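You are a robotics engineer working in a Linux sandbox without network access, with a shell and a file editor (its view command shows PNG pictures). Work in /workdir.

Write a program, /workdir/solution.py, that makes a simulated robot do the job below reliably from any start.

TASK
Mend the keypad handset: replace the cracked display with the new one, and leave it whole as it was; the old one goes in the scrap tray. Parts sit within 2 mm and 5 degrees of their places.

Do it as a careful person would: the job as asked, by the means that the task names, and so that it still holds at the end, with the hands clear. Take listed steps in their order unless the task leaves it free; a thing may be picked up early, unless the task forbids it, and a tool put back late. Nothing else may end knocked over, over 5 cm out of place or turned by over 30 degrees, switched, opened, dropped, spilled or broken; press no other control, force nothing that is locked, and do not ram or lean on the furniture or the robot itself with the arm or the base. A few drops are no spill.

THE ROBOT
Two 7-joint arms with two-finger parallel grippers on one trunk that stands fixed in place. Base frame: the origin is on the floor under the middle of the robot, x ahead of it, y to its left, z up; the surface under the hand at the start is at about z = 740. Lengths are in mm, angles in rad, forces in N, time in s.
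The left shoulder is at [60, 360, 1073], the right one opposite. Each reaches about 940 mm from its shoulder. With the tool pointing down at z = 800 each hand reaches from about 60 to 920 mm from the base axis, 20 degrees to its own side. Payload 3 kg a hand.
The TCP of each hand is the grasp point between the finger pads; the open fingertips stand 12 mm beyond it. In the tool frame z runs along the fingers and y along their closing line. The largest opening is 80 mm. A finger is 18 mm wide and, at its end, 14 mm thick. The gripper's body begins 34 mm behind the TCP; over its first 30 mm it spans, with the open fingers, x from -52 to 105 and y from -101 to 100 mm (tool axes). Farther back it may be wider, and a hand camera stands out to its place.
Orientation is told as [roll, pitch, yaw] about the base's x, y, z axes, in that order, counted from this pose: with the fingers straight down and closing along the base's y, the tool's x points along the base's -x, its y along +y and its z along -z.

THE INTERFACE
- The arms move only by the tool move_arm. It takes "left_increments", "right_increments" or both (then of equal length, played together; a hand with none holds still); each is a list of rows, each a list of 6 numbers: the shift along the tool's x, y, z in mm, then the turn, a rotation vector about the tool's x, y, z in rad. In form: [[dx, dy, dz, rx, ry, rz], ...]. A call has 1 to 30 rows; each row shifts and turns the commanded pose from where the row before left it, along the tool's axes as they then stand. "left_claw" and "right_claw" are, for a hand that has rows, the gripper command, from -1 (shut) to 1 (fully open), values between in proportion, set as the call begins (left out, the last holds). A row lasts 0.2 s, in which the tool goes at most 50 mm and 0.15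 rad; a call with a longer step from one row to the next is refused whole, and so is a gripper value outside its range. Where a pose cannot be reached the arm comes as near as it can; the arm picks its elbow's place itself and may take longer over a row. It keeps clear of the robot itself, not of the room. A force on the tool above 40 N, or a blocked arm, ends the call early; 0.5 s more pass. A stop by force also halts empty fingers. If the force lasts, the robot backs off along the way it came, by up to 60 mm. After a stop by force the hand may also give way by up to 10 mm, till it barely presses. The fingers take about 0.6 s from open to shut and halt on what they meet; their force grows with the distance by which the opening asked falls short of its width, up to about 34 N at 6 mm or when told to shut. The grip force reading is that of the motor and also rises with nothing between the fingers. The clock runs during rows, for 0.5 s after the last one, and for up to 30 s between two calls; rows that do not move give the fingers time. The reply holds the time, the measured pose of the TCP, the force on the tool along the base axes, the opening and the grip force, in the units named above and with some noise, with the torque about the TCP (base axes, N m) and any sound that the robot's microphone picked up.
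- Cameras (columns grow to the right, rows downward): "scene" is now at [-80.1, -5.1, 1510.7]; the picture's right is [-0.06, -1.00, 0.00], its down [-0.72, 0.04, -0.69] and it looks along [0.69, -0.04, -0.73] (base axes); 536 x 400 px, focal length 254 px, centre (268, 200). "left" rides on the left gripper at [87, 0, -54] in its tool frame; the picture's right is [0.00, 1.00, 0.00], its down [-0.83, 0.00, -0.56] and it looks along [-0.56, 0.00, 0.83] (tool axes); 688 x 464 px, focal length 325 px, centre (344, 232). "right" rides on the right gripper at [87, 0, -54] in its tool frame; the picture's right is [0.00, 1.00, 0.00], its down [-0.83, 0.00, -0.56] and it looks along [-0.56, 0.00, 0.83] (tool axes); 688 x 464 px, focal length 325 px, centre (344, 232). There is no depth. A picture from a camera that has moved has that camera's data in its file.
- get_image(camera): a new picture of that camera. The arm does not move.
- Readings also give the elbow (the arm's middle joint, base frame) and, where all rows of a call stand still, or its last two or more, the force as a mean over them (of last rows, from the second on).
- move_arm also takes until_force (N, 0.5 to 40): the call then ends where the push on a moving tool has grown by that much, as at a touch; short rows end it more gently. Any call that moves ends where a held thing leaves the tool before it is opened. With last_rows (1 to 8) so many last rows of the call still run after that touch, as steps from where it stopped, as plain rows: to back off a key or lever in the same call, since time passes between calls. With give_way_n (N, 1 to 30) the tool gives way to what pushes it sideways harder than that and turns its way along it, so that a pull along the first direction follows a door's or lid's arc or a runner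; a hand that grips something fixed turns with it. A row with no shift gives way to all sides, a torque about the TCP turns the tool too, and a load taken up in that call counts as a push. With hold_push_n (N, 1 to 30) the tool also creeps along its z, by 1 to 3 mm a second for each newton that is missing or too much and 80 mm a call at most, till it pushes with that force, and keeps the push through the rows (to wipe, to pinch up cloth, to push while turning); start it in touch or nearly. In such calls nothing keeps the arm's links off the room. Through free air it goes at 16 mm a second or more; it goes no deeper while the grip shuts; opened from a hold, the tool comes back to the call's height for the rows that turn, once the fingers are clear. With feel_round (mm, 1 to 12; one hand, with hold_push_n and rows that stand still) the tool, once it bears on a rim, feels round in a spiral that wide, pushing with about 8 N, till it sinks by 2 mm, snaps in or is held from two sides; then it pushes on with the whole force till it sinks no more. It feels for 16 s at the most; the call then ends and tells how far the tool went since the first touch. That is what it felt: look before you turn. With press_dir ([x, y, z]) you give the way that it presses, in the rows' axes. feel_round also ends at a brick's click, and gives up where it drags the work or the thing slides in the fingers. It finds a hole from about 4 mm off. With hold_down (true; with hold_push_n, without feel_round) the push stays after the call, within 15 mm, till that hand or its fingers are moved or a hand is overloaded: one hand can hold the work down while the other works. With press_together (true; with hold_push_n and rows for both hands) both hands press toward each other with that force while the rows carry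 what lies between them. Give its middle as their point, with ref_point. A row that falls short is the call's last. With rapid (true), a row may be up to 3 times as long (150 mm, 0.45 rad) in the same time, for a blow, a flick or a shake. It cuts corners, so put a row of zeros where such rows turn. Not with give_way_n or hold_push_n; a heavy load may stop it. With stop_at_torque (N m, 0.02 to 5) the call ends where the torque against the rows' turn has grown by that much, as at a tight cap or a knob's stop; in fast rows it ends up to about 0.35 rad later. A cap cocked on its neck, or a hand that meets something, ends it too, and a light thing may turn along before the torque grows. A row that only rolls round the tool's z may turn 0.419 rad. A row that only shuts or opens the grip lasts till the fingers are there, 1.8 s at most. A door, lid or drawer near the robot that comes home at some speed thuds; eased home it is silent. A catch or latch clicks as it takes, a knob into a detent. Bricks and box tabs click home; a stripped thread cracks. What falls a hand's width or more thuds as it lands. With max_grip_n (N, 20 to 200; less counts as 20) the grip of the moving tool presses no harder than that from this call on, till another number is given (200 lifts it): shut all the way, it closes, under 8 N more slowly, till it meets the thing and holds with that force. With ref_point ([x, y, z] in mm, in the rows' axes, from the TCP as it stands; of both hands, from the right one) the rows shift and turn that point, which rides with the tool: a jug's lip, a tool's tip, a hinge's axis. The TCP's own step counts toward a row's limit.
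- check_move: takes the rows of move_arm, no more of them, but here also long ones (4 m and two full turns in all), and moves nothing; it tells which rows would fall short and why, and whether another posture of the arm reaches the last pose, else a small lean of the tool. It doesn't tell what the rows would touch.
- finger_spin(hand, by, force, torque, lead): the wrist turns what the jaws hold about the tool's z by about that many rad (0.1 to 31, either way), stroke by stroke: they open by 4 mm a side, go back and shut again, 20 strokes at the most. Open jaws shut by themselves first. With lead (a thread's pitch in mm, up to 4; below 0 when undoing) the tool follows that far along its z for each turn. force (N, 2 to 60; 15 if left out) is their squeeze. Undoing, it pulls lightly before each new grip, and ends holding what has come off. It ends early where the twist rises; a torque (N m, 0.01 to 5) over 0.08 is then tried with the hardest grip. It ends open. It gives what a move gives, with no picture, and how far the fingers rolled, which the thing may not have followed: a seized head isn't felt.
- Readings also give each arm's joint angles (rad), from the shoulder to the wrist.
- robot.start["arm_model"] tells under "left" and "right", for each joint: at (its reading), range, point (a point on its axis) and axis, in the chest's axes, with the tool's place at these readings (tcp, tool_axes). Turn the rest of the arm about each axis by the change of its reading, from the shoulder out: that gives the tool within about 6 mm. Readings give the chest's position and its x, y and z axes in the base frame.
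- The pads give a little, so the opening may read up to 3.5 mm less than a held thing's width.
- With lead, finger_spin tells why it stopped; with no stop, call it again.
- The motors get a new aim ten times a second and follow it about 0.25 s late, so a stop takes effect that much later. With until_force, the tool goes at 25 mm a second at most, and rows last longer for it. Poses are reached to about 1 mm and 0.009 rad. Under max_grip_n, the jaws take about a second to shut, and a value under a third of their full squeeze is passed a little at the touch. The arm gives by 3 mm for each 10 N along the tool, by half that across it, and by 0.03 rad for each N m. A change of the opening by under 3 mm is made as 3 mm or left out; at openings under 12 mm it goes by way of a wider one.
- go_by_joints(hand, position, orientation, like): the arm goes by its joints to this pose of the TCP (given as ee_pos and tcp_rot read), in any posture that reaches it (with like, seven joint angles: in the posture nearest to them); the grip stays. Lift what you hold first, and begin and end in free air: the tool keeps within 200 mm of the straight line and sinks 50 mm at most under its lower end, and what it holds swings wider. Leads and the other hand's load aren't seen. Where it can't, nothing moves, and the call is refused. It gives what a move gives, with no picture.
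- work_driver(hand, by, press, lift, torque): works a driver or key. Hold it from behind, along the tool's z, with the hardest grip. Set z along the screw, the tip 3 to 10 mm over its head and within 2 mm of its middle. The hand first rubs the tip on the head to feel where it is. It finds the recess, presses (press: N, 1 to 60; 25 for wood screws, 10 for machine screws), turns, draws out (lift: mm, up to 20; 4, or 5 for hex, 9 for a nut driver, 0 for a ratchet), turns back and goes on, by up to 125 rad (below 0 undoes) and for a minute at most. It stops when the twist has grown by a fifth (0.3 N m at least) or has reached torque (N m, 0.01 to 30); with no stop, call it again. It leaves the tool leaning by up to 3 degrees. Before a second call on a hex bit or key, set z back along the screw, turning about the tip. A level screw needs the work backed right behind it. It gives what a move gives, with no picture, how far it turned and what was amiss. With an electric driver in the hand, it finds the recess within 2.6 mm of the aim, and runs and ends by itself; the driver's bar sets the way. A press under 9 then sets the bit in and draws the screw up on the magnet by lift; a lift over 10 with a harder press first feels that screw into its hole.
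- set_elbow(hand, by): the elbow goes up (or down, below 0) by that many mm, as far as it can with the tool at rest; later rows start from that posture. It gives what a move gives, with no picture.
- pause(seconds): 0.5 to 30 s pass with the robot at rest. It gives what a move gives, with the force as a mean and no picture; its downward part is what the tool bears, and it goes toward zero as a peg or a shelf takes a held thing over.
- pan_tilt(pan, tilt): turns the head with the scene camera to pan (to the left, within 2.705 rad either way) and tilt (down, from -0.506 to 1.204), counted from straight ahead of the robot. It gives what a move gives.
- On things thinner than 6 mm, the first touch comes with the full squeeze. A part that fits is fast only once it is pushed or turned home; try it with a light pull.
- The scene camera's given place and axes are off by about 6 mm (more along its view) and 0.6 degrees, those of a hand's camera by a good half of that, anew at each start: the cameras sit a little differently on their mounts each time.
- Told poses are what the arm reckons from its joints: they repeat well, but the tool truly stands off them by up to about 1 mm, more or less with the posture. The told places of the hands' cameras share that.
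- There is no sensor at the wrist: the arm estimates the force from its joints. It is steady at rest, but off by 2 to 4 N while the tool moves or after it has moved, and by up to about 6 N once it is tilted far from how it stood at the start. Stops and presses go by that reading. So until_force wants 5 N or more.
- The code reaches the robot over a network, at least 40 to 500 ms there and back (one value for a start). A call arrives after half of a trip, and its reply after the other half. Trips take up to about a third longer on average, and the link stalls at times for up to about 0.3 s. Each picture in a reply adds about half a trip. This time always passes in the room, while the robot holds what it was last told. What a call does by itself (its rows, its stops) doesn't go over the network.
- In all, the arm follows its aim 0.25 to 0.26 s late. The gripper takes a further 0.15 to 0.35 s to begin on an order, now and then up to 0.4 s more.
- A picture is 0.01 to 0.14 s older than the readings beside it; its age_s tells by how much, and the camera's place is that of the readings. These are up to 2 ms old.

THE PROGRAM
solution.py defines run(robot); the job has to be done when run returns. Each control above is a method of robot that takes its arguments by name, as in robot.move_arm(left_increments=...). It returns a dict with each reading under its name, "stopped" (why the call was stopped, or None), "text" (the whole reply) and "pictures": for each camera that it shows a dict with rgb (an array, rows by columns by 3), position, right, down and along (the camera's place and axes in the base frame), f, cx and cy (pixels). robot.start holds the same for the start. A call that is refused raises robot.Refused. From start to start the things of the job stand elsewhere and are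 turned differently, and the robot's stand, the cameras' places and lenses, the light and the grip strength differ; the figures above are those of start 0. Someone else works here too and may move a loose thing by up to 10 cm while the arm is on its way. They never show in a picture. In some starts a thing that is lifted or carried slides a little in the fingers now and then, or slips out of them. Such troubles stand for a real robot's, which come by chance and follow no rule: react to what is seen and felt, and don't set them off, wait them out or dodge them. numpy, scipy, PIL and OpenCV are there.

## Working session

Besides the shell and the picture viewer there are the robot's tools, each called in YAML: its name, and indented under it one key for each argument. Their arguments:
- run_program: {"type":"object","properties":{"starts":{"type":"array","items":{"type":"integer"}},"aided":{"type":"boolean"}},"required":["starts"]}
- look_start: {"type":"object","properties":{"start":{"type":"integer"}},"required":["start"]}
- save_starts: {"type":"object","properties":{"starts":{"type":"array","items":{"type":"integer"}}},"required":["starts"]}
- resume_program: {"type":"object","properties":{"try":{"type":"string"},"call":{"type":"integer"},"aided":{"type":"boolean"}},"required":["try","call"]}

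Start 0 reads:
time: 0.0
left_ee_pos: [557.3, 173.3, 1029.2]
left_tcp_rot: [0.0, 0.0, 0.0]
left_contact_force: [0.0, 0.0, 0.0]
left_wrist_torque: [0.0, 0.0, 0.0]
left_finger_gap: 80.1
left_gripper_force: 0.1
left_joint angles: [0.272, -0.003, 0.086, 2.185, 0.0, 0.958, 0.36]
left_elbow: [136.0, 331.1, 1388.9]
right_ee_pos: [577.4, -280.5, 1018.9]
right_tcp_rot: [0.0, 0.0, 0.0]
right_contact_force: [0.0, 0.0, 0.0]
right_wrist_torque: [0.0, 0.0, 0.0]
right_finger_gap: 80.1
right_gripper_force: 0.0
right_joint angles: [0.082, -0.012, 0.07, 2.225, 0.002, 0.929, 0.152]
right_elbow: [138.0, -348.1, 1390.0]
chest position: [-0.0, 0.0, 1073.1]
chest axes: [[1.0, -0.0002, 0.0], [0.0002, 1.0, 0.0], [0.0, 0.0, 1.0]]
head pan, tilt: [-0.061, 0.812]
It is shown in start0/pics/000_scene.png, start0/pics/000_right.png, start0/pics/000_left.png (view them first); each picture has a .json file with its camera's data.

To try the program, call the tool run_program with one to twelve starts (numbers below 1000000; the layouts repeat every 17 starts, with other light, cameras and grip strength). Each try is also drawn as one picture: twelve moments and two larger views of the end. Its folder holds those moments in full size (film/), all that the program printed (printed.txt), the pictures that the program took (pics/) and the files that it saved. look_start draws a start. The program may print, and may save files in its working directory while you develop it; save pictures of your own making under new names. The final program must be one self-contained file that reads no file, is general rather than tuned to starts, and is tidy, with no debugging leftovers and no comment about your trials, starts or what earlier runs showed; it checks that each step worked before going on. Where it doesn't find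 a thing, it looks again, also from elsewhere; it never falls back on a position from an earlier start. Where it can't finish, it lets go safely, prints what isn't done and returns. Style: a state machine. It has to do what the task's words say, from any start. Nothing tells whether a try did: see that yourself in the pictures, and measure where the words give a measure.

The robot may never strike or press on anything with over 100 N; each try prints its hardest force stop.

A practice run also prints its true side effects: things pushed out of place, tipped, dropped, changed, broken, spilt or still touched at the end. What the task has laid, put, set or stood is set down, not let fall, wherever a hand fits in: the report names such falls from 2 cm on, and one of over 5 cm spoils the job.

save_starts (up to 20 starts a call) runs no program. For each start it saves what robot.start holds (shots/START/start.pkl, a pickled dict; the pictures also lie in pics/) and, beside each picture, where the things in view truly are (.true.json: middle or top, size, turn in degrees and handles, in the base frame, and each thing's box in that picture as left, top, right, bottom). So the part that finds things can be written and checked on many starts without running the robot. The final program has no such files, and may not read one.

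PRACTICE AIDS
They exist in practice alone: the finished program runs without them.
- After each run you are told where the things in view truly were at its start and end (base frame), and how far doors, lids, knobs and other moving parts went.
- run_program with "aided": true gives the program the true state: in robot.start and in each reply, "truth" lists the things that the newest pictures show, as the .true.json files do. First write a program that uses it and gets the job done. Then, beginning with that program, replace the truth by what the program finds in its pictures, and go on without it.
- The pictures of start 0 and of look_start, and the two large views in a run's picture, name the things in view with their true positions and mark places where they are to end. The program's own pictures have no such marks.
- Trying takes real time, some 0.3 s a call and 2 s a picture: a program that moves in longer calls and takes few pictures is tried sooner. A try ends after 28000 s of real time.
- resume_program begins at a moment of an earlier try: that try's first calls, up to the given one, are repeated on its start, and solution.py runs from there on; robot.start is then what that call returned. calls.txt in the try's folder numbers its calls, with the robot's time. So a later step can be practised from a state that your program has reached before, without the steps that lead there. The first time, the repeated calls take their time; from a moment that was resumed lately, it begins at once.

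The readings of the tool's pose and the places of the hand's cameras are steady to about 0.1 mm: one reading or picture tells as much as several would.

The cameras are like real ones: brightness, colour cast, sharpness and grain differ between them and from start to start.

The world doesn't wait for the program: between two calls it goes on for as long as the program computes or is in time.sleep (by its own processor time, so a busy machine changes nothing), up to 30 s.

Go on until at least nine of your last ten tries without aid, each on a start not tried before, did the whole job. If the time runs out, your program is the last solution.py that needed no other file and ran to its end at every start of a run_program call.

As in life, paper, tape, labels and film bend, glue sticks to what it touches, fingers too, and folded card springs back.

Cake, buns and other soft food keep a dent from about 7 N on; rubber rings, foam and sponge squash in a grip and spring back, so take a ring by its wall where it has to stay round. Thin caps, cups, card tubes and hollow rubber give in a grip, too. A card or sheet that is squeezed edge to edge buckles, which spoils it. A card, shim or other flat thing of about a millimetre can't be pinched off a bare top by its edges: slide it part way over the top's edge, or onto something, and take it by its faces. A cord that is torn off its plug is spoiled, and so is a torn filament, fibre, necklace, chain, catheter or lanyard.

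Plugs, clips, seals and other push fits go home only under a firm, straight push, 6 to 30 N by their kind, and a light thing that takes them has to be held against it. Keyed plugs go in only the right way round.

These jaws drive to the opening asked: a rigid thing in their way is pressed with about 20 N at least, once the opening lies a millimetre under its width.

```bash
cd /workdir; ls -laR . | head -50; cat start0/pics/*.json
```

```text
.:
total 16
drwxr-xr-x  4 agent agent 4096 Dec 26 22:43 .
drwxr-xr-x 22 root  root  4096 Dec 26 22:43 ..
drwxr-xr-x  2 agent agent 4096 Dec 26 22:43 pics
drwxr-xr-x  3 agent agent 4096 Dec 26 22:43 start0

./pics:
total 8
drwxr-xr-x 2 agent agent 4096 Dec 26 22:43 .
drwxr-xr-x 4 agent agent 4096 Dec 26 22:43 ..

./start0:
total 12
drwxr-xr-x 3 agent agent 4096 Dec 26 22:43 .
drwxr-xr-x 4 agent agent 4096 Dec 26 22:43 ..
drwxr-xr-x 2 agent agent 4096 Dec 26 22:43 pics

./start0/pics:
total 1272
drwxr-xr-x 2 agent agent   4096 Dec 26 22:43 .
drwxr-xr-x 3 agent agent   4096 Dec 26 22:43 ..
-rw-r--r-- 1 agent agent    194 Jan  1  1970 000_left.json
-rw-r--r-- 1 agent agent 480175 Jan  1  1970 000_left.png
-rw-r--r-- 1 agent agent    193 Jan  1  1970 000_right.json
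-rw-r--r-- 1 agent agent 493308 Jan  1  1970 000_right.png
-rw-r--r-- 1 agent agent    196 Jan  1  1970 000_scene.json
-rw-r--r-- 1 agent agent 302164 Jan  1  1970 000_scene.png
{"position": [470.4, 174.1, 1083.0], "right": [0.0001, 1.0, -0.0006], "down": [0.8271, 0.0003, 0.5621], "along": [0.5621, -0.0006, -0.8271], "f": 325.0, "cx": 344.0, "cy": 232.0, "age_s": 0.094}{"position": [491.2, -279.8, 1072.5], "right": [0.0005, 1.0, -0.0006], "down": [0.8275, -0.0, 0.5614], "along": [0.5614, -0.0007, -0.8276], "f": 325.0, "cx": 344.0, "cy": 232.0, "age_s": 0.086}{"position": [-80.1, -5.1, 1510.7], "right": [-0.0611, -0.9981, 0.0], "down": [-0.7241, 0.0443, -0.6882], "along": [0.6869, -0.0421, -0.7255], "f": 253.8, "cx": 268.0, "cy": 200.0, "age_s": 0.089}
```

View /workdir/start0/pics/000_scene.png

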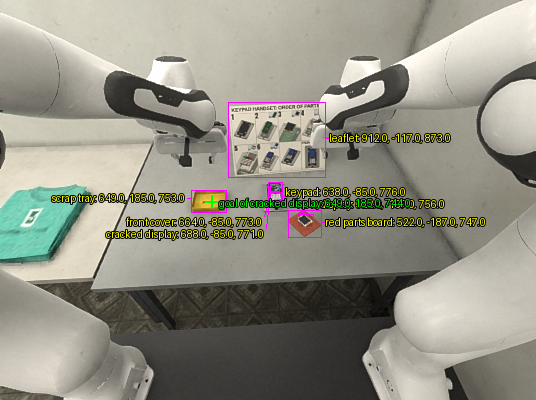

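View /workdir/start0/pics/000_right.png

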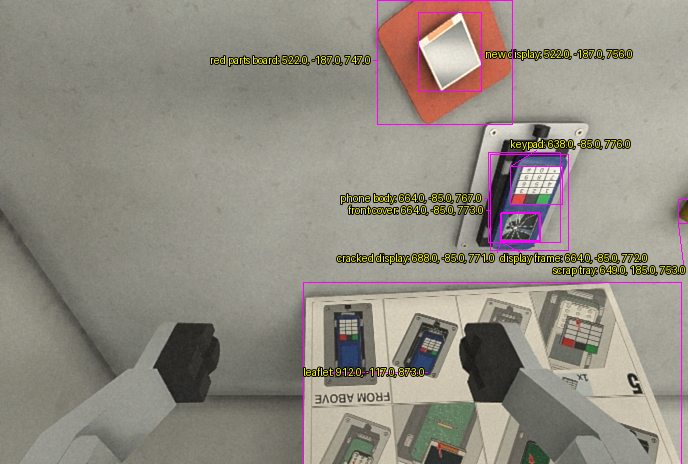

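View /workdir/start0/pics/000_left.png

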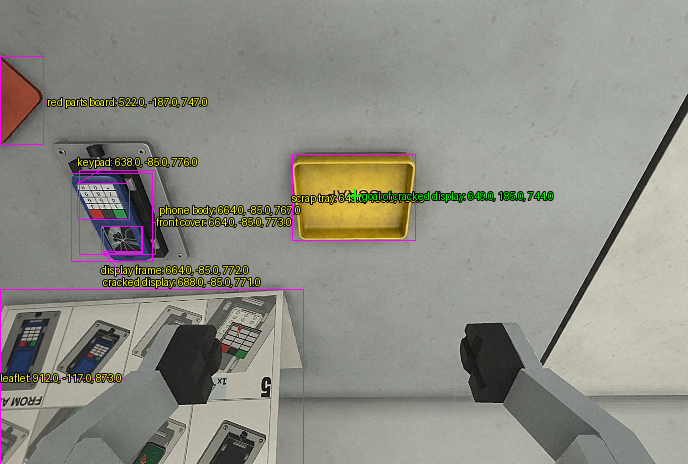

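save_starts:
  starts: [0,1,2,3,4,5,6,7,8,9,10,11,12,13,14,15,16]

```text
shots/0: start.pkl, pics/000_scene.true.json, pics/000_right.true.json, pics/000_left.true.json
shots/1: start.pkl, pics/000_scene.true.json, pics/000_right.true.json, pics/000_left.true.json
shots/2: start.pkl, pics/000_scene.true.json, pics/000_right.true.json, pics/000_left.true.json
shots/3: start.pkl, pics/000_scene.true.json, pics/000_right.true.json, pics/000_left.true.json
shots/4: start.pkl, pics/000_scene.true.json, pics/000_right.true.json, pics/000_left.true.json
shots/5: start.pkl, pics/000_scene.true.json, pics/000_right.true.json, pics/000_left.true.json
shots/6: start.pkl, pics/000_scene.true.json, pics/000_right.true.json, pics/000_left.true.json
shots/7: start.pkl, pics/000_scene.true.json, pics/000_right.true.json, pics/000_left.true.json
shots/8: start.pkl, pics/000_scene.true.json, pics/000_right.true.json, pics/000_left.true.json
shots/9: start.pkl, pics/000_scene.true.json, pics/000_right.true.json, pics/000_left.true.json
shots/10: start.pkl, pics/000_scene.true.json, pics/000_right.true.json, pics/000_left.true.json
shots/11: start.pkl, pics/000_scene.true.json, pics/000_right.true.json, pics/000_left.true.json
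shots/12: start.pkl, pics/000_scene.true.json, pics/000_right.true.json, pics/000_left.true.json
shots/13: start.pkl, pics/000_scene.true.json, pics/000_right.true.json, pics/000_left.true.json
shots/14: start.pkl, pics/000_scene.true.json, pics/000_right.true.json, pics/000_left.true.json
shots/15: start.pkl, pics/000_scene.true.json, pics/000_right.true.json, pics/000_left.true.json
shots/16: start.pkl, pics/000_scene.true.json, pics/000_right.true.json, pics/000_left.true.json
```

```bash
cd /workdir; ls -R shots | head -40; cat shots/0/pics/*right.true.json; nproc; free -g; python3 -V; python3 -c "import cv2, scipy, numpy; print(cv2.__version__, scipy.__version__, numpy.__version__)"; pip list 2>/dev/null
```

```text
shots:
0
1
10
11
12
13
14
15
16
2
3
4
5
6
7
8
9

shots/0:
pics
start.pkl

shots/0/pics:
000_left.json
000_left.png
000_left.true.json
000_right.json
000_right.png
000_right.true.json
000_scene.json
000_scene.png
000_scene.true.json

shots/1:
pics
start.pkl

shots/1/pics:
000_left.json
{"time_s": 0.0, "things": [{"name": "new display", "centre": [522.0, -187.0, 756.0], "size": [38.0, 46.0, 4.0], "yaw": -56.0, "tilt": 0, "foot_top_z": [754.0, 758.0], "box": [418, 12, 481, 91]}, {"name": "keypad", "centre": [638.0, -85.0, 776.0], "size": [42.0, 46.0, 4.0], "yaw": -90.0, "tilt": 0, "foot_top_z": [774.0, 778.0], "box": [510, 166, 562, 204]}, {"name": "phone body", "centre": [664.0, -85.0, 767.0], "size": [48.0, 112.0, 9.0], "yaw": -90.0, "tilt": 0, "foot_top_z": [762.0, 771.0], "box": [488, 152, 560, 242]}, {"name": "display frame", "centre": [664.0, -85.0, 772.0], "size": [44.0, 104.0, 6.0], "yaw": -90.0, "tilt": 0, "foot_top_z": [769.0, 775.0], "box": [500, 213, 540, 241]}, {"name": "front cover", "centre": [664.0, -85.0, 773.0], "size": [48.0, 112.0, 8.0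], "yaw": -90.0, "tilt": 0, "foot_top_z": [769.0, 777.0], "box": [490, 154, 568, 250]}, {"name": "cracked display", "centre": [688.0, -85.0, 771.0], "size": [38.0, 46.0, 4.0], "yaw": -90.0, "tilt": 0, "foot_top_z": [769.0, 773.0], "box": [501, 212, 539, 240]}, {"name": "scrap tray", "top": [649.0, 185.0, 744.0], "size": [122.0, 92.0], "yaw": -90.0}, {"name": "red parts board", "centre": [522.0, -187.0, 747.0], "size": [90.0, 100.0, 14.0], "yaw": -56.0, "tilt": 0, "foot_top_z": [740.0, 754.0], "box": [377, 0, 512, 124]}, {"name": "scrap tray", "centre": [649.0, 185.0, 753.0], "size": [130.0, 100.0, 26.0], "yaw": -90.0, "tilt": 0, "foot_top_z": [740.0, 766.0], "box": [678, 199, 688, 223]}, {"name": "leaflet", "centre": [912.0, -117.0, 873.0], "size": [420.0, 193.0, 265.0], "yaw": -86.0, "tilt": 0, "foot_top_z": [740.0, 1005.0], "box": [303, 282, 681, 464]}]}2
               total        used        free      shared  buff/cache   available
Mem:               3           0           3           0           0           3
Swap:              0           0           0
Python 3.13.15
4.12.0 1.16.1 2.3.5
```

```bash
cd /workdir; cat > tr.py <<'E'
import json,glob,pickle
for s in range(17):
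    th={}
    for f in glob.glob(f'shots/{s}/pics/*.true.json'):
        for t in json.load(open(f))['things']:
            th[t['name']+('T' if 'top' in t else '')]=t
    st=pickle.load(open(f'shots/{s}/start.pkl','rb'))
    print('---',s,st['left_ee_pos'],st['right_ee_pos'],st.get('chest position'))
    for k,t in sorted(th.items()):
        print('   ',k,t.get('centre',t.get('top')),t['size'],t['yaw'],t.get('foot_top_z'),{a:b for a,b in t.items() if a not in('name','centre','top','size','yaw','foot_top_z','box','tilt')})
print(st.keys()); print(st['text']); print(st['arm_model'])
E
python3 tr.py
```

```text
--- 0 [557.3, 173.3, 1029.2] [577.4, -280.5, 1018.9] [-0.0, 0.0, 1073.1]
    cracked display [688.0, -85.0, 771.0] [38.0, 46.0, 4.0] -90.0 [769.0, 773.0] {}
    display frame [664.0, -85.0, 772.0] [44.0, 104.0, 6.0] -90.0 [769.0, 775.0] {}
    front cover [664.0, -85.0, 773.0] [48.0, 112.0, 8.0] -90.0 [769.0, 777.0] {}
    keypad [638.0, -85.0, 776.0] [42.0, 46.0, 4.0] -90.0 [774.0, 778.0] {}
    leaflet [912.0, -117.0, 873.0] [420.0, 193.0, 265.0] -86.0 [740.0, 1005.0] {}
    new display [522.0, -187.0, 756.0] [38.0, 46.0, 4.0] -56.0 [754.0, 758.0] {}
    phone body [664.0, -85.0, 767.0] [48.0, 112.0, 9.0] -90.0 [762.0, 771.0] {}
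    red parts board [522.0, -187.0, 747.0] [90.0, 100.0, 14.0] -56.0 [740.0, 754.0] {}
    scrap tray [649.0, 185.0, 753.0] [130.0, 100.0, 26.0] -90.0 [740.0, 766.0] {}
    scrap trayT [649.0, 185.0, 744.0] [122.0, 92.0] -90.0 None {}
--- 1 [517.0, 197.7, 1024.9] [593.4, -335.3, 1072.4] [-0.2, -0.1, 1072.9]
    cracked display [638.0, -35.0, 771.0] [38.0, 46.0, 4.0] -90.0 [769.0, 773.0] {}
    display frame [614.0, -35.0, 772.0] [44.0, 104.0, 6.0] -90.0 [769.0, 775.0] {}
    front cover [614.0, -35.0, 773.0] [48.0, 112.0, 8.0] -90.0 [769.0, 777.0] {}
    keypad [588.0, -35.0, 776.0] [42.0, 46.0, 4.0] -90.0 [774.0, 778.0] {}
    leaflet [855.0, -120.0, 873.0] [420.0, 193.0, 265.0] -106.0 [740.0, 1005.0] {}
    new display [583.0, -180.0, 756.0] [38.0, 46.0, 4.0] -105.0 [754.0, 758.0] {}
    phone body [614.0, -35.0, 767.0] [48.0, 112.0, 9.0] -90.0 [762.0, 771.0] {}
    red parts board [583.0, -180.0, 747.0] [90.0, 100.0, 14.0] -105.0 [740.0, 754.0] {}
    scrap tray [599.0, 235.0, 753.0] [130.0, 100.0, 26.0] -90.0 [740.0, 766.0] {}
    scrap trayT [599.0, 235.0, 744.0] [122.0, 92.0] -90.0 None {}
--- 2 [579.8, 230.6, 1086.9] [572.3, -305.4, 1030.5] [-0.0, 0.0, 1073.1]
    cracked display [738.0, -35.0, 771.0] [38.0, 46.0, 4.0] -90.0 [769.0, 773.0] {}
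    display frame [714.0, -35.0, 772.0] [44.0, 104.0, 6.0] -90.0 [769.0, 775.0] {}
    front cover [714.0, -35.0, 773.0] [48.0, 112.0, 8.0] -90.0 [769.0, 777.0] {}
    keypad [688.0, -35.0, 776.0] [42.0, 46.0, 4.0] -90.0 [774.0, 778.0] {}
    new display [728.0, -208.0, 756.0] [38.0, 46.0, 4.0] -110.0 [754.0, 758.0] {}
    phone body [714.0, -35.0, 767.0] [48.0, 112.0, 9.0] -90.0 [762.0, 771.0] {}
    red parts board [728.0, -208.0, 747.0] [90.0, 100.0, 14.0] -110.0 [740.0, 754.0] {}
    scrap tray [699.0, 235.0, 753.0] [130.0, 100.0, 26.0] -90.0 [740.0, 766.0] {}
    scrap trayT [699.0, 235.0, 744.0] [122.0, 92.0] -90.0 None {}
--- 3 [506.8, 226.6, 1066.3] [589.2, -233.2, 1075.6] [0.2, -0.0, 1073.1]
    cracked display [688.0, 15.0, 771.0] [38.0, 46.0, 4.0] -90.0 [769.0, 773.0] {}
    display frame [664.0, 15.0, 772.0] [44.0, 104.0, 6.0] -90.0 [769.0, 775.0] {}
    front cover [664.0, 15.0, 773.0] [48.0, 112.0, 8.0] -90.0 [769.0, 777.0] {}
    keypad [638.0, 15.0, 776.0] [42.0, 46.0, 4.0] -90.0 [774.0, 778.0] {}
    new display [534.0, -171.0, 756.0] [38.0, 46.0, 4.0] -72.0 [754.0, 758.0] {}
    phone body [664.0, 15.0, 767.0] [48.0, 112.0, 9.0] -90.0 [762.0, 771.0] {}
    red parts board [534.0, -171.0, 747.0] [90.0, 100.0, 14.0] -72.0 [740.0, 754.0] {}
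    scrap tray [649.0, 285.0, 753.0] [130.0, 100.0, 26.0] -90.0 [740.0, 766.0] {}
    scrap trayT [649.0, 285.0, 744.0] [122.0, 92.0] -90.0 None {}
--- 4 [503.6, 115.6, 1052.8] [544.4, -238.9, 1079.1] [-0.2, 0.1, 1072.9]
    cracked display [688.0, -85.0, 771.0] [38.0, 46.0, 4.0] -90.0 [769.0, 773.0] {}
    display frame [664.0, -85.0, 772.0] [44.0, 104.0, 6.0] -90.0 [769.0, 775.0] {}
    front cover [664.0, -85.0, 773.0] [48.0, 112.0, 8.0] -90.0 [769.0, 777.0] {}
    keypad [638.0, -85.0, 776.0] [42.0, 46.0, 4.0] -90.0 [774.0, 778.0] {}
    new display [617.0, -211.0, 756.0] [38.0, 46.0, 4.0] -61.0 [754.0, 758.0] {}
    phone body [664.0, -85.0, 767.0] [48.0, 112.0, 9.0] -90.0 [762.0, 771.0] {}
    red parts board [617.0, -211.0, 747.0] [90.0, 100.0, 14.0] -61.0 [740.0, 754.0] {}
    scrap tray [649.0, 185.0, 753.0] [130.0, 100.0, 26.0] -90.0 [740.0, 766.0] {}
    scrap trayT [649.0, 185.0, 744.0] [122.0, 92.0] -90.0 None {}
--- 5 [506.1, 191.8, 1088.5] [501.6, -194.3, 1046.0] [0.2, 0.1, 1073.1]
    cracked display [738.0, 15.0, 771.0] [38.0, 46.0, 4.0] -90.0 [769.0, 773.0] {}
    display frame [714.0, 15.0, 772.0] [44.0, 104.0, 6.0] -90.0 [769.0, 775.0] {}
    front cover [714.0, 15.0, 773.0] [48.0, 112.0, 8.0] -90.0 [769.0, 777.0] {}
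    keypad [688.0, 15.0, 776.0] [42.0, 46.0, 4.0] -90.0 [774.0, 778.0] {}
    new display [641.0, -189.0, 756.0] [38.0, 46.0, 4.0] -88.0 [754.0, 758.0] {}
    phone body [714.0, 15.0, 767.0] [48.0, 112.0, 9.0] -90.0 [762.0, 771.0] {}
    red parts board [641.0, -189.0, 747.0] [90.0, 100.0, 14.0] -88.0 [740.0, 754.0] {}
    scrap tray [699.0, 285.0, 753.0] [130.0, 100.0, 26.0] -90.0 [740.0, 766.0] {}
    scrap trayT [699.0, 285.0, 744.0] [122.0, 92.0] -90.0 None {}
--- 6 [623.7, 203.1, 986.1] [445.4, -276.7, 1091.5] [0.0, -0.0, 1072.9]
    cracked display [788.0, -85.0, 771.0] [38.0, 46.0, 4.0] -90.0 [769.0, 773.0] {}
    display frame [764.0, -85.0, 772.0] [44.0, 104.0, 6.0] -90.0 [769.0, 775.0] {}
    front cover [764.0, -85.0, 773.0] [48.0, 112.0, 8.0] -90.0 [769.0, 777.0] {}
    keypad [738.0, -85.0, 776.0] [42.0, 46.0, 4.0] -90.0 [774.0, 778.0] {}
    new display [676.0, -303.0, 756.0] [38.0, 46.0, 4.0] -122.0 [754.0, 758.0] {}
    phone body [764.0, -85.0, 767.0] [48.0, 112.0, 9.0] -90.0 [762.0, 771.0] {}
    red parts board [676.0, -303.0, 747.0] [90.0, 100.0, 14.0] -122.0 [740.0, 754.0] {}
    scrap tray [749.0, 185.0, 753.0] [130.0, 100.0, 26.0] -90.0 [740.0, 766.0] {}
    scrap trayT [749.0, 185.0, 744.0] [122.0, 92.0] -90.0 None {}
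--- 7 [492.3, 300.5, 1016.1] [502.1, -170.9, 1012.0] [-0.0, -0.1, 1073.0]
    cracked display [738.0, 65.0, 771.0] [38.0, 46.0, 4.0] -90.0 [769.0, 773.0] {}
    display frame [714.0, 65.0, 772.0] [44.0, 104.0, 6.0] -90.0 [769.0, 775.0] {}
    front cover [714.0, 65.0, 773.0] [48.0, 112.0, 8.0] -90.0 [769.0, 777.0] {}
    keypad [688.0, 65.0, 776.0] [42.0, 46.0, 4.0] -90.0 [774.0, 778.0] {}
    new display [574.0, 1.0, 756.0] [38.0, 46.0, 4.0] -69.0 [754.0, 758.0] {}
    phone body [714.0, 65.0, 767.0] [48.0, 112.0, 9.0] -90.0 [762.0, 771.0] {}
    red parts board [574.0, 1.0, 747.0] [90.0, 100.0, 14.0] -69.0 [740.0, 754.0] {}
    scrap tray [699.0, 335.0, 753.0] [130.0, 100.0, 26.0] -90.0 [740.0, 766.0] {}
    scrap trayT [699.0, 335.0, 744.0] [122.0, 92.0] -90.0 None {}
--- 8 [633.5, 110.1, 1044.7] [460.8, -255.1, 1012.0] [-0.0, -0.1, 1073.2]
    cracked display [688.0, -135.0, 771.0] [38.0, 46.0, 4.0] -90.0 [769.0, 773.0] {}
    display frame [664.0, -135.0, 772.0] [44.0, 104.0, 6.0] -90.0 [769.0, 775.0] {}
    front cover [664.0, -135.0, 773.0] [48.0, 112.0, 8.0] -90.0 [769.0, 777.0] {}
    keypad [638.0, -135.0, 776.0] [42.0, 46.0, 4.0] -90.0 [774.0, 778.0] {}
    leaflet [886.0, -94.0, 873.0] [420.0, 193.0, 265.0] -86.0 [740.0, 1005.0] {}
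    new display [554.0, -249.0, 756.0] [38.0, 46.0, 4.0] -118.0 [754.0, 758.0] {}
    phone body [664.0, -135.0, 767.0] [48.0, 112.0, 9.0] -90.0 [762.0, 771.0] {}
    red parts board [554.0, -249.0, 747.0] [90.0, 100.0, 14.0] -118.0 [740.0, 754.0] {}
    scrap tray [649.0, 135.0, 753.0] [130.0, 100.0, 26.0] -90.0 [740.0, 766.0] {}
    scrap trayT [649.0, 135.0, 744.0] [122.0, 92.0] -90.0 None {}
--- 9 [638.5, 246.5, 987.2] [580.7, -212.0, 1060.1] [0.0, 0.2, 1073.2]
    cracked display [738.0, -35.0, 771.0] [38.0, 46.0, 4.0] -90.0 [769.0, 773.0] {}
    display frame [714.0, -35.0, 772.0] [44.0, 104.0, 6.0] -90.0 [769.0, 775.0] {}
    front cover [714.0, -35.0, 773.0] [48.0, 112.0, 8.0] -90.0 [769.0, 777.0] {}
    keypad [688.0, -35.0, 776.0] [42.0, 46.0, 4.0] -90.0 [774.0, 778.0] {}
    new display [671.0, -251.0, 756.0] [38.0, 46.0, 4.0] -69.0 [754.0, 758.0] {}
    phone body [714.0, -35.0, 767.0] [48.0, 112.0, 9.0] -90.0 [762.0, 771.0] {}
    red parts board [671.0, -251.0, 747.0] [90.0, 100.0, 14.0] -69.0 [740.0, 754.0] {}
    scrap tray [699.0, 235.0, 753.0] [130.0, 100.0, 26.0] -90.0 [740.0, 766.0] {}
    scrap trayT [699.0, 235.0, 744.0] [122.0, 92.0] -90.0 None {}
--- 10 [571.5, 151.1, 1036.8] [563.8, -212.8, 1042.6] [0.1, -0.0, 1073.0]
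    cracked display [738.0, -35.0, 771.0] [38.0, 46.0, 4.0] -90.0 [769.0, 773.0] {}
    display frame [714.0, -35.0, 772.0] [44.0, 104.0, 6.0] -90.0 [769.0, 775.0] {}
    front cover [714.0, -35.0, 773.0] [48.0, 112.0, 8.0] -90.0 [769.0, 777.0] {}
    keypad [688.0, -35.0, 776.0] [42.0, 46.0, 4.0] -90.0 [774.0, 778.0] {}
    new display [673.0, -260.0, 756.0] [38.0, 46.0, 4.0] -54.0 [754.0, 758.0] {}
    phone body [714.0, -35.0, 767.0] [48.0, 112.0, 9.0] -90.0 [762.0, 771.0] {}
    red parts board [673.0, -260.0, 747.0] [90.0, 100.0, 14.0] -54.0 [740.0, 754.0] {}
    scrap tray [699.0, 235.0, 753.0] [130.0, 100.0, 26.0] -90.0 [740.0, 766.0] {}
    scrap trayT [699.0, 235.0, 744.0] [122.0, 92.0] -90.0 None {}
--- 11 [572.0, 213.1, 1016.3] [476.3, -318.6, 1073.3] [-0.1, 0.0, 1072.9]
    cracked display [788.0, -85.0, 771.0] [38.0, 46.0, 4.0] -90.0 [769.0, 773.0] {}
    display frame [764.0, -85.0, 772.0] [44.0, 104.0, 6.0] -90.0 [769.0, 775.0] {}
    front cover [764.0, -85.0, 773.0] [48.0, 112.0, 8.0] -90.0 [769.0, 777.0] {}
    keypad [738.0, -85.0, 776.0] [42.0, 46.0, 4.0] -90.0 [774.0, 778.0] {}
    new display [681.0, -314.0, 756.0] [38.0, 46.0, 4.0] -107.0 [754.0, 758.0] {}
    phone body [764.0, -85.0, 767.0] [48.0, 112.0, 9.0] -90.0 [762.0, 771.0] {}
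    red parts board [681.0, -314.0, 747.0] [90.0, 100.0, 14.0] -107.0 [740.0, 754.0] {}
    scrap tray [749.0, 185.0, 753.0] [130.0, 100.0, 26.0] -90.0 [740.0, 766.0] {}
    scrap trayT [749.0, 185.0, 744.0] [122.0, 92.0] -90.0 None {}
--- 12 [552.3, 222.2, 1057.9] [491.4, -194.4, 1004.8] [0.1, -0.0, 1073.0]
    cracked display [788.0, 15.0, 771.0] [38.0, 46.0, 4.0] -90.0 [769.0, 773.0] {}
    display frame [764.0, 15.0, 772.0] [44.0, 104.0, 6.0] -90.0 [769.0, 775.0] {}
    front cover [764.0, 15.0, 773.0] [48.0, 112.0, 8.0] -90.0 [769.0, 777.0] {}
    keypad [738.0, 15.0, 776.0] [42.0, 46.0, 4.0] -90.0 [774.0, 778.0] {}
    new display [792.0, -151.0, 756.0] [38.0, 46.0, 4.0] -99.0 [754.0, 758.0] {}
    phone body [764.0, 15.0, 767.0] [48.0, 112.0, 9.0] -90.0 [762.0, 771.0] {}
    red parts board [792.0, -151.0, 747.0] [90.0, 100.0, 14.0] -99.0 [740.0, 754.0] {}
    scrap tray [749.0, 285.0, 753.0] [130.0, 100.0, 26.0] -90.0 [740.0, 766.0] {}
    scrap trayT [749.0, 285.0, 744.0] [122.0, 92.0] -90.0 None {}
--- 13 [597.8, 225.2, 987.2] [543.1, -171.6, 1080.9] [0.1, -0.1, 1073.1]
    cracked display [738.0, 15.0, 771.0] [38.0, 46.0, 4.0] -90.0 [769.0, 773.0] {}
    display frame [714.0, 15.0, 772.0] [44.0, 104.0, 6.0] -90.0 [769.0, 775.0] {}
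    front cover [714.0, 15.0, 773.0] [48.0, 112.0, 8.0] -90.0 [769.0, 777.0] {}
    keypad [688.0, 15.0, 776.0] [42.0, 46.0, 4.0] -90.0 [774.0, 778.0] {}
    leaflet [963.0, 67.0, 873.0] [420.0, 193.0, 265.0] -71.0 [740.0, 1005.0] {}
    new display [613.0, -128.0, 756.0] [38.0, 46.0, 4.0] -68.0 [754.0, 758.0] {}
    phone body [714.0, 15.0, 767.0] [48.0, 112.0, 9.0] -90.0 [762.0, 771.0] {}
    red parts board [613.0, -128.0, 747.0] [90.0, 100.0, 14.0] -68.0 [740.0, 754.0] {}
    scrap tray [699.0, 285.0, 753.0] [130.0, 100.0, 26.0] -90.0 [740.0, 766.0] {}
    scrap trayT [699.0, 285.0, 744.0] [122.0, 92.0] -90.0 None {}
--- 14 [551.8, 169.2, 1058.4] [559.8, -327.0, 1089.3] [-0.1, -0.1, 1072.9]
    cracked display [788.0, -85.0, 771.0] [38.0, 46.0, 4.0] -90.0 [769.0, 773.0] {}
    display frame [764.0, -85.0, 772.0] [44.0, 104.0, 6.0] -90.0 [769.0, 775.0] {}
    front cover [764.0, -85.0, 773.0] [48.0, 112.0, 8.0] -90.0 [769.0, 777.0] {}
    keypad [738.0, -85.0, 776.0] [42.0, 46.0, 4.0] -90.0 [774.0, 778.0] {}
    new display [813.0, -255.0, 756.0] [38.0, 46.0, 4.0] -112.0 [754.0, 758.0] {}
    phone body [764.0, -85.0, 767.0] [48.0, 112.0, 9.0] -90.0 [762.0, 771.0] {}
    red parts board [813.0, -255.0, 747.0] [90.0, 100.0, 14.0] -112.0 [740.0, 754.0] {}
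    scrap tray [749.0, 185.0, 753.0] [130.0, 100.0, 26.0] -90.0 [740.0, 766.0] {}
    scrap trayT [749.0, 185.0, 744.0] [122.0, 92.0] -90.0 None {}
--- 15 [523.7, 119.1, 1091.8] [618.5, -280.3, 1079.0] [-0.0, 0.1, 1073.0]
    cracked display [788.0, -85.0, 771.0] [38.0, 46.0, 4.0] -90.0 [769.0, 773.0] {}
    display frame [764.0, -85.0, 772.0] [44.0, 104.0, 6.0] -90.0 [769.0, 775.0] {}
    front cover [764.0, -85.0, 773.0] [48.0, 112.0, 8.0] -90.0 [769.0, 777.0] {}
    keypad [738.0, -85.0, 776.0] [42.0, 46.0, 4.0] -90.0 [774.0, 778.0] {}
    new display [627.0, -232.0, 756.0] [38.0, 46.0, 4.0] -59.0 [754.0, 758.0] {}
    phone body [764.0, -85.0, 767.0] [48.0, 112.0, 9.0] -90.0 [762.0, 771.0] {}
    red parts board [627.0, -232.0, 747.0] [90.0, 100.0, 14.0] -59.0 [740.0, 754.0] {}
    scrap tray [749.0, 185.0, 753.0] [130.0, 100.0, 26.0] -90.0 [740.0, 766.0] {}
    scrap trayT [749.0, 185.0, 744.0] [122.0, 92.0] -90.0 None {}
--- 16 [477.3, 305.4, 1077.0] [612.8, -246.1, 1028.8] [0.0, 0.0, 1073.1]
    cracked display [788.0, 65.0, 771.0] [38.0, 46.0, 4.0] -90.0 [769.0, 773.0] {}
    display frame [764.0, 65.0, 772.0] [44.0, 104.0, 6.0] -90.0 [769.0, 775.0] {}
    front cover [764.0, 65.0, 773.0] [48.0, 112.0, 8.0] -90.0 [769.0, 777.0] {}
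    keypad [738.0, 65.0, 776.0] [42.0, 46.0, 4.0] -90.0 [774.0, 778.0] {}
    new display [802.0, -144.0, 756.0] [38.0, 46.0, 4.0] -72.0 [754.0, 758.0] {}
    phone body [764.0, 65.0, 767.0] [48.0, 112.0, 9.0] -90.0 [762.0, 771.0] {}
    red parts board [802.0, -144.0, 747.0] [90.0, 100.0, 14.0] -72.0 [740.0, 754.0] {}
    scrap tray [749.0, 335.0, 753.0] [130.0, 100.0, 26.0] -90.0 [740.0, 766.0] {}
    scrap trayT [749.0, 335.0, 744.0] [122.0, 92.0] -90.0 None {}
dict_keys(['stopped', 'text', 'time', 'left_ee_pos', 'left_tcp_rot', 'left_contact_force', 'left_wrist_torque', 'left_finger_gap', 'left_gripper_force', 'left_joint angles', 'left_elbow', 'right_ee_pos', 'right_tcp_rot', 'right_contact_force', 'right_wrist_torque', 'right_finger_gap', 'right_gripper_force', 'right_joint angles', 'right_elbow', 'chest position', 'chest axes', 'head pan, tilt', 'pictures', 'arm_model'])
time: 0.0
left_ee_pos: [477.3, 305.4, 1077.0]
left_tcp_rot: [0.0, 0.0, 0.0]
left_contact_force: [0.0, 0.0, 0.0]
left_wrist_torque: [0.0, 0.0, 0.0]
left_finger_gap: 80.0
left_gripper_force: 0.0
left_joint angles: [0.056, -0.389, 0.07, 2.463, 0.03, 1.068, 0.106]
left_elbow: [16.1, 356.9, 1397.0]
right_ee_pos: [612.8, -246.1, 1028.8]
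right_tcp_rot: [0.0, 0.0, 0.002]
right_contact_force: [0.0, 0.0, 0.0]
right_wrist_torque: [0.0, 0.0, 0.0]
right_finger_gap: 80.0
right_gripper_force: 0.0
right_joint angles: [0.122, 0.093, 0.082, 2.066, -0.01, 0.984, 0.209]
right_elbow: [169.1, -339.8, 1379.9]
chest position: [0.0, 0.0, 1073.1]
chest axes: [[1.0, -0.0002, 0.0], [0.0002, 1.0, 0.0], [0.0, 0.0, 1.0]]
head pan, tilt: [0.068, 0.749]
{'left': {'at': [0.05603, -0.38973, 0.06929, 2.46249, 0.0295, 1.06744, 0.10559], 'range': [[-2.86234, 2.86234], [-1.72788, 1.72788], [-2.86234, 2.86234], [0.10472, 3.03687], [-2.86234, 2.86234], [-0.57596, 3.12414], [-3.64774, 2.07694]], 'point': [[60.0, 360.0, 0.0], [60.0, 360.0, 0.0], [-59.9, 366.7, 292.3], [15.8, 356.8, 323.6], [389.7, 314.6, 210.9], [389.7, 314.6, 210.9], [477.3, 305.4, 103.9]], 'axis': [[0.0, 0.0, -1.0], [0.056, 0.9984, 0.0], [0.3794, -0.0213, -0.925], [0.1198, 0.9925, 0.0263], [-0.8715, 0.0924, 0.4817], [0.1057, 0.9944, 0.0004], [-0.0008, -0.0003, 1.0]], 'slides': [False, False, False, False, False, False, False], 'tcp': [477.4, 305.4, 3.9], 'tool_axes': [[-1.0, 0.0002, -0.0008], [0.0002, 1.0, 0.0003], [0.0008, 0.0003, -1.0]]}, 'right': {'at': [0.12305, 0.0925, 0.08238, 2.06595, -0.00977, 0.98437, 0.20892], 'range': [[-2.86234, 2.86234], [-1.72788, 1.72788], [-2.86234, 2.86234], [0.10472, 3.03687], [-2.86234, 2.86234], [-0.57596, 3.12414], [-3.64774, 2.07694]], 'point': [[60.0, -360.0, 0.0], [60.0, -360.0, 0.0], [89.0, -356.4, 314.7], [169.4, -339.6, 307.1], [526.9, -264.2, 163.0], [526.9, -264.2, 163.0], [612.8, -245.8, 55.9]], 'axis': [[0.0, 0.0, 1.0], [-0.1227, 0.9924, 0.0], [0.0916, 0.0113, 0.9957], [-0.2036, 0.979, 0.0076], [0.8141, 0.1736, -0.5541], [-0.2089, 0.9779, -0.0005], [-0.0008, -0.0007, -1.0]], 'slides': [False, False, False, False, False, False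, False], 'tcp': [612.8, -245.9, -44.1], 'tool_axes': [[-1.0, -0.0015, 0.0008], [-0.0015, 1.0, -0.0007], [-0.0008, -0.0007, -1.0]]}}
```

```bash
cd /workdir; python3 -c "
from PIL import Image
ims=[Image.open(f'shots/{s}/pics/000_scene.png') for s in range(17)]
for k,(a,b) in enumerate([(0,9),(9,17)]):
    W=Image.new('RGB',(536*3,400*3))
    for i,im in enumerate(ims[a:b]): W.paste(im,(536*(i%3),400*(i//3)))
    W.save(f'pics/m{k}.png')
im=Image.open('shots/0/pics/000_scene.png').crop((210,90,340,250)).resize((1040,1280),Image.LANCZOS); im.save('pics/l.png')
"
```

```text
(no output)
```

View /workdir/pics/m0.png

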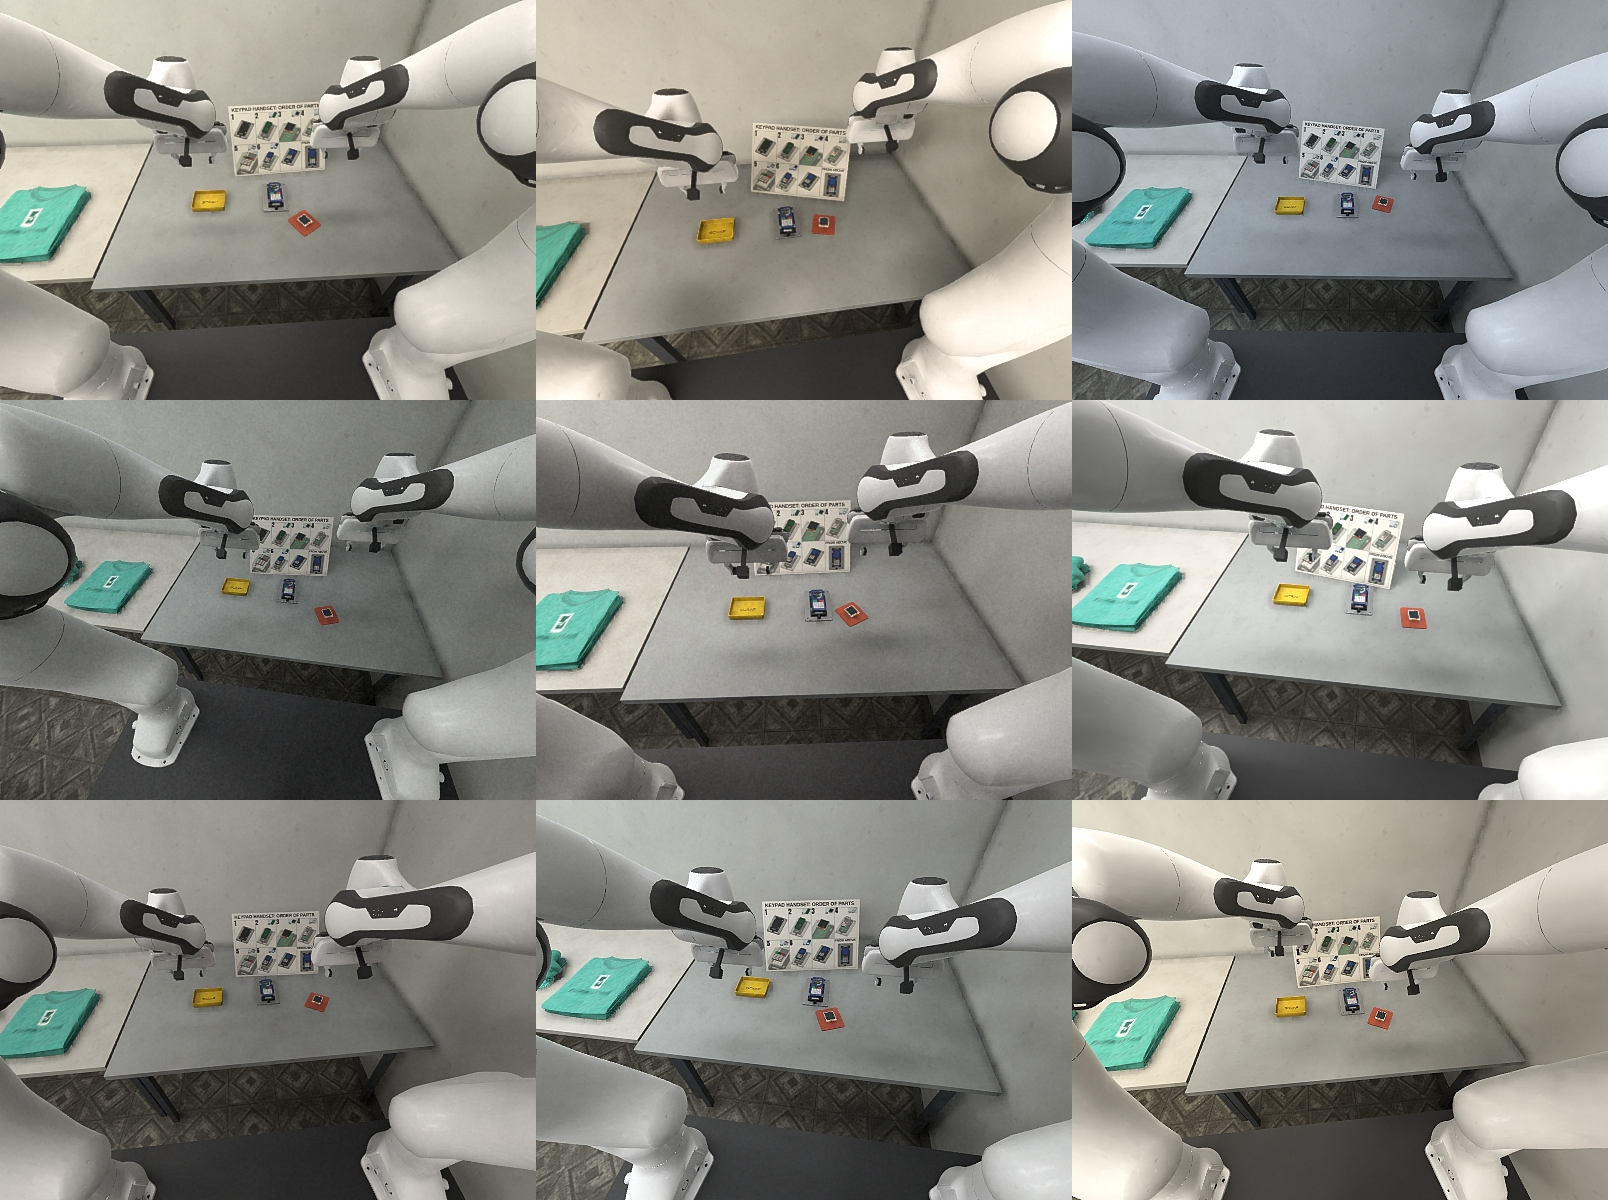

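View /workdir/pics/m1.png

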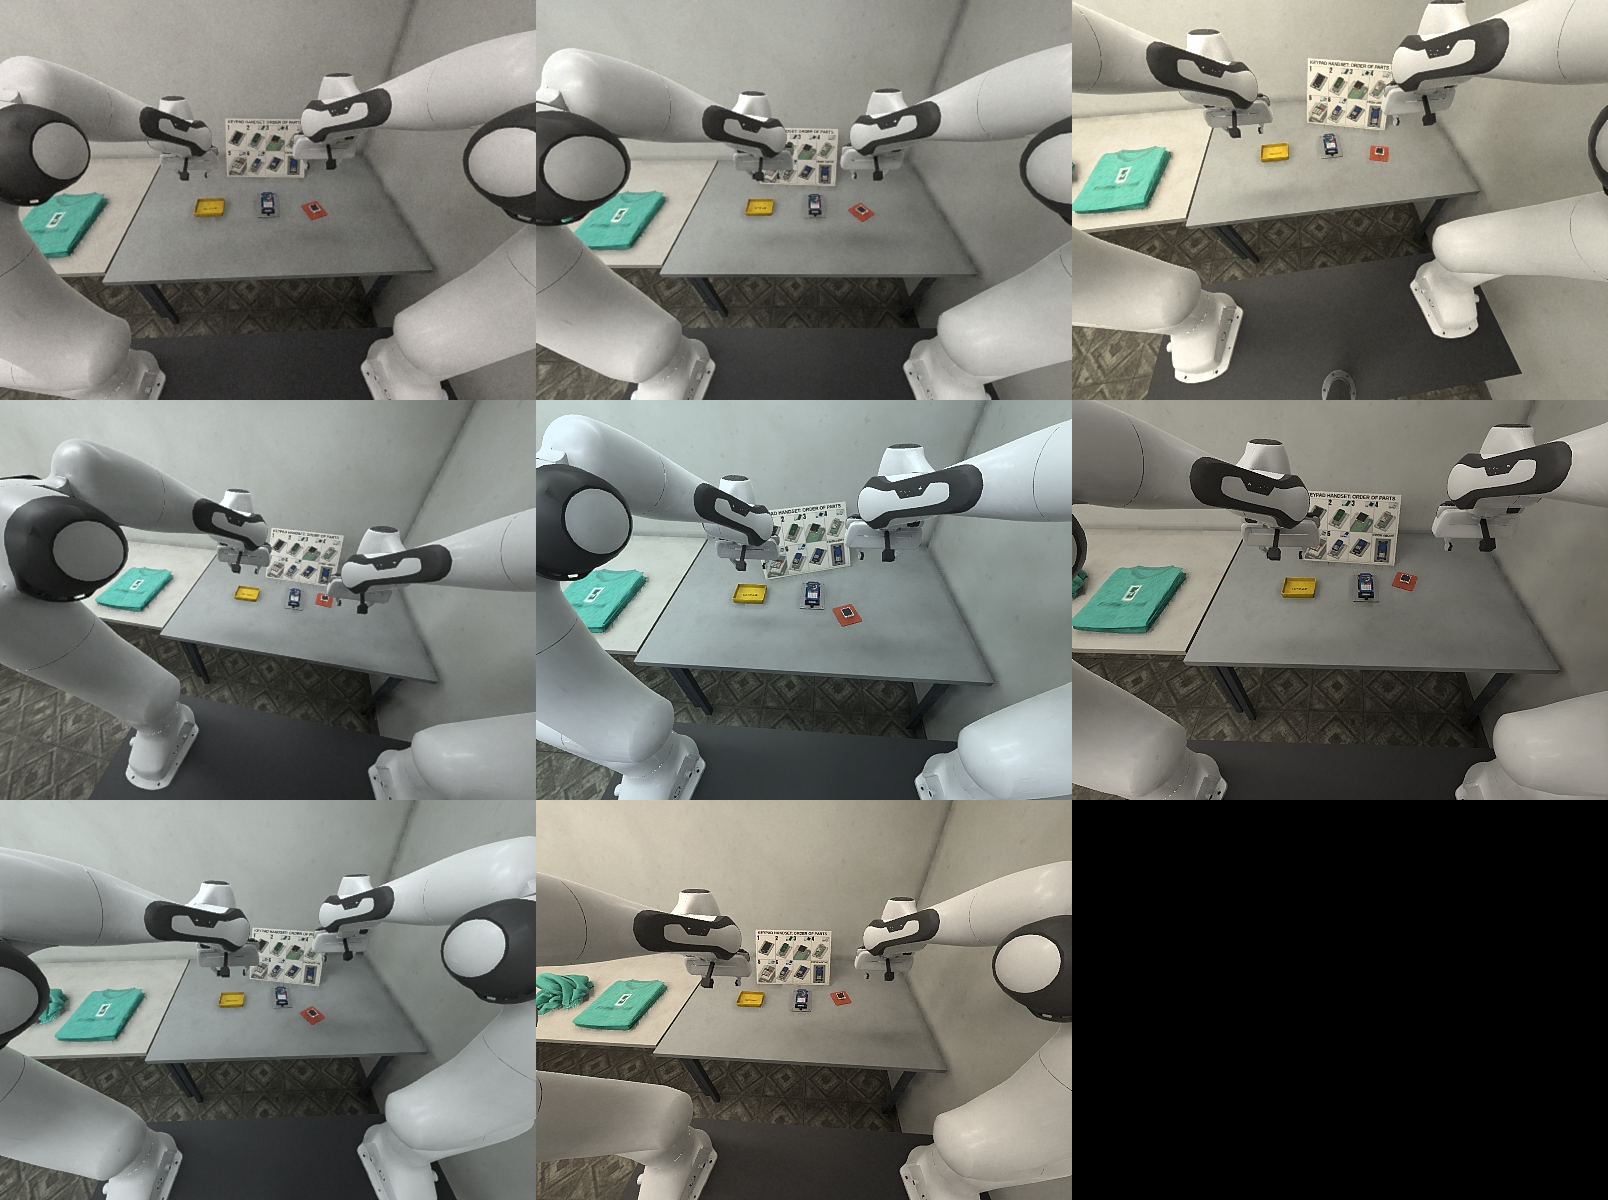

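```bash
cd /workdir; mkdir -p dev; cat > dev/base.py <<'E'
import math, pickle
import numpy as np
import cv2
from scipy.spatial.transform import Rotation as Rot
R0 = np.diag([-1.0, 1.0, -1.0])
CAM = np.array([87.0, 0, -54.0])
def rot(roll=0, pitch=0, yaw=0):
    return Rot.from_euler('xyz', [roll, pitch, yaw]).as_matrix() @ R0
class Arm:
    def __init__(s, robot, side, sh):
        s.robot, s.side, s.sh = robot, side, sh
        s.sync()
    def sync(s):
        s.p, s.R = s.meas()
    def meas(s):
        r = s.sh['last']
        return np.array(r[s.side + '_ee_pos'], float), rot(*r[s.side + '_tcp_rot'])
    def rows(s, p, R, step=40, turn=0.13, p0=None, Ra=None):
        p0 = s.p if p0 is None else p0
        Ra = s.R if Ra is None else Ra
        d = np.array(p, float) - p0
        w = Rot.from_matrix(Ra.T @ R).as_rotvec()
        n = max(1, math.ceil(np.linalg.norm(d) / step), math.ceil(np.linalg.norm(w) / turn))
        out = []
        for i in range(n):
            Ri = Ra @ Rot.from_rotvec(w * i / n).as_matrix()
            out.append([*(Ri.T @ d / n), *(w / n)])
        return [[float(v) for v in r] for r in out]
    def call(s, rows, claw=None, **kw):
        a = {s.side + '_increments': rows}
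        if claw is not None: a[s.side + '_claw'] = claw
        r = s.robot.move_arm(**a, **kw)
        s.sh['last'] = r
        return r
    def go(s, p, R=None, step=40, claw=None, hold=0, **kw):
        R = s.R if R is None else R
        rows = s.rows(p, R, step) + [[0.0]*6]*hold
        for i in range(0, len(rows), 30):
            r = s.call(rows[i:i+30], claw, **kw)
            if r['stopped']: break
        s.p, s.R = np.array(p, float), R
        if r['stopped']: s.sync()
        s.show(r)
        return r
    def show(s, r, tag=''):
        k = s.side
        print(tag, 't', r['time'], 'cmd', np.round(s.p, 1), 'pos', r[k+'_ee_pos'], r[k+'_tcp_rot'], 'F', r[k+'_contact_force'], 'T', r[k+'_wrist_torque'], 'gap', r[k+'_finger_gap'], r[k+'_gripper_force'], 'stop', r['stopped'], [l for l in r['text'].split('\n') if 'sound' in l or 'hear' in l])
    def cam_to(s, c, R):
        return s.go(np.array(c) - R @ CAM, R, hold=2)
def save(pic, name):
    cv2.imwrite(name + '.png', np.asarray(pic['rgb'])[..., ::-1])
    pickle.dump(pic, open(name + '.pkl', 'wb'))
E
cat > dev/e1.py <<'E'
def run(robot):
    sh={'last':robot.start}
    L,Rr=Arm(robot,'left',sh),Arm(robot,'right',sh)
    r=L.go([450,400,1050]); print(r['text'], r.keys(), r['pictures'].keys())
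    def shot(c,R,name):
        r=Rr.cam_to(c,R)
        r=robot.get_image(camera='right')
        save(r['pictures']['right'],name)
    R=rot(0,-0.65,0.07)
    shot([620,-130,980],R,'leaf')
    shot([720,-10,1000],R,'leafa')
    shot([720,-220,1000],R,'leafb')
    shot([690,-10,900],R,'leafc')
    shot([690,-220,900],R,'leafd')
    Rr.cam_to([560,-85,950],rot())
    shot([570,-85,880],rot(),'ph0')
    shot([600,-85,870],rot(0,0.25,0),'ph1')
    shot([664,-180,870],rot(0,0,1.57),'ph2')
    shot([664,-190,830],rot(0,-0.45,1.57),'ph3')
    Rr.cam_to([560,-85,950],rot())
    shot([530,-85,835],rot(0,-0.4,0),'ph4')
E
cat dev/base.py dev/e1.py > solution.py
```

```text
(no output)
```

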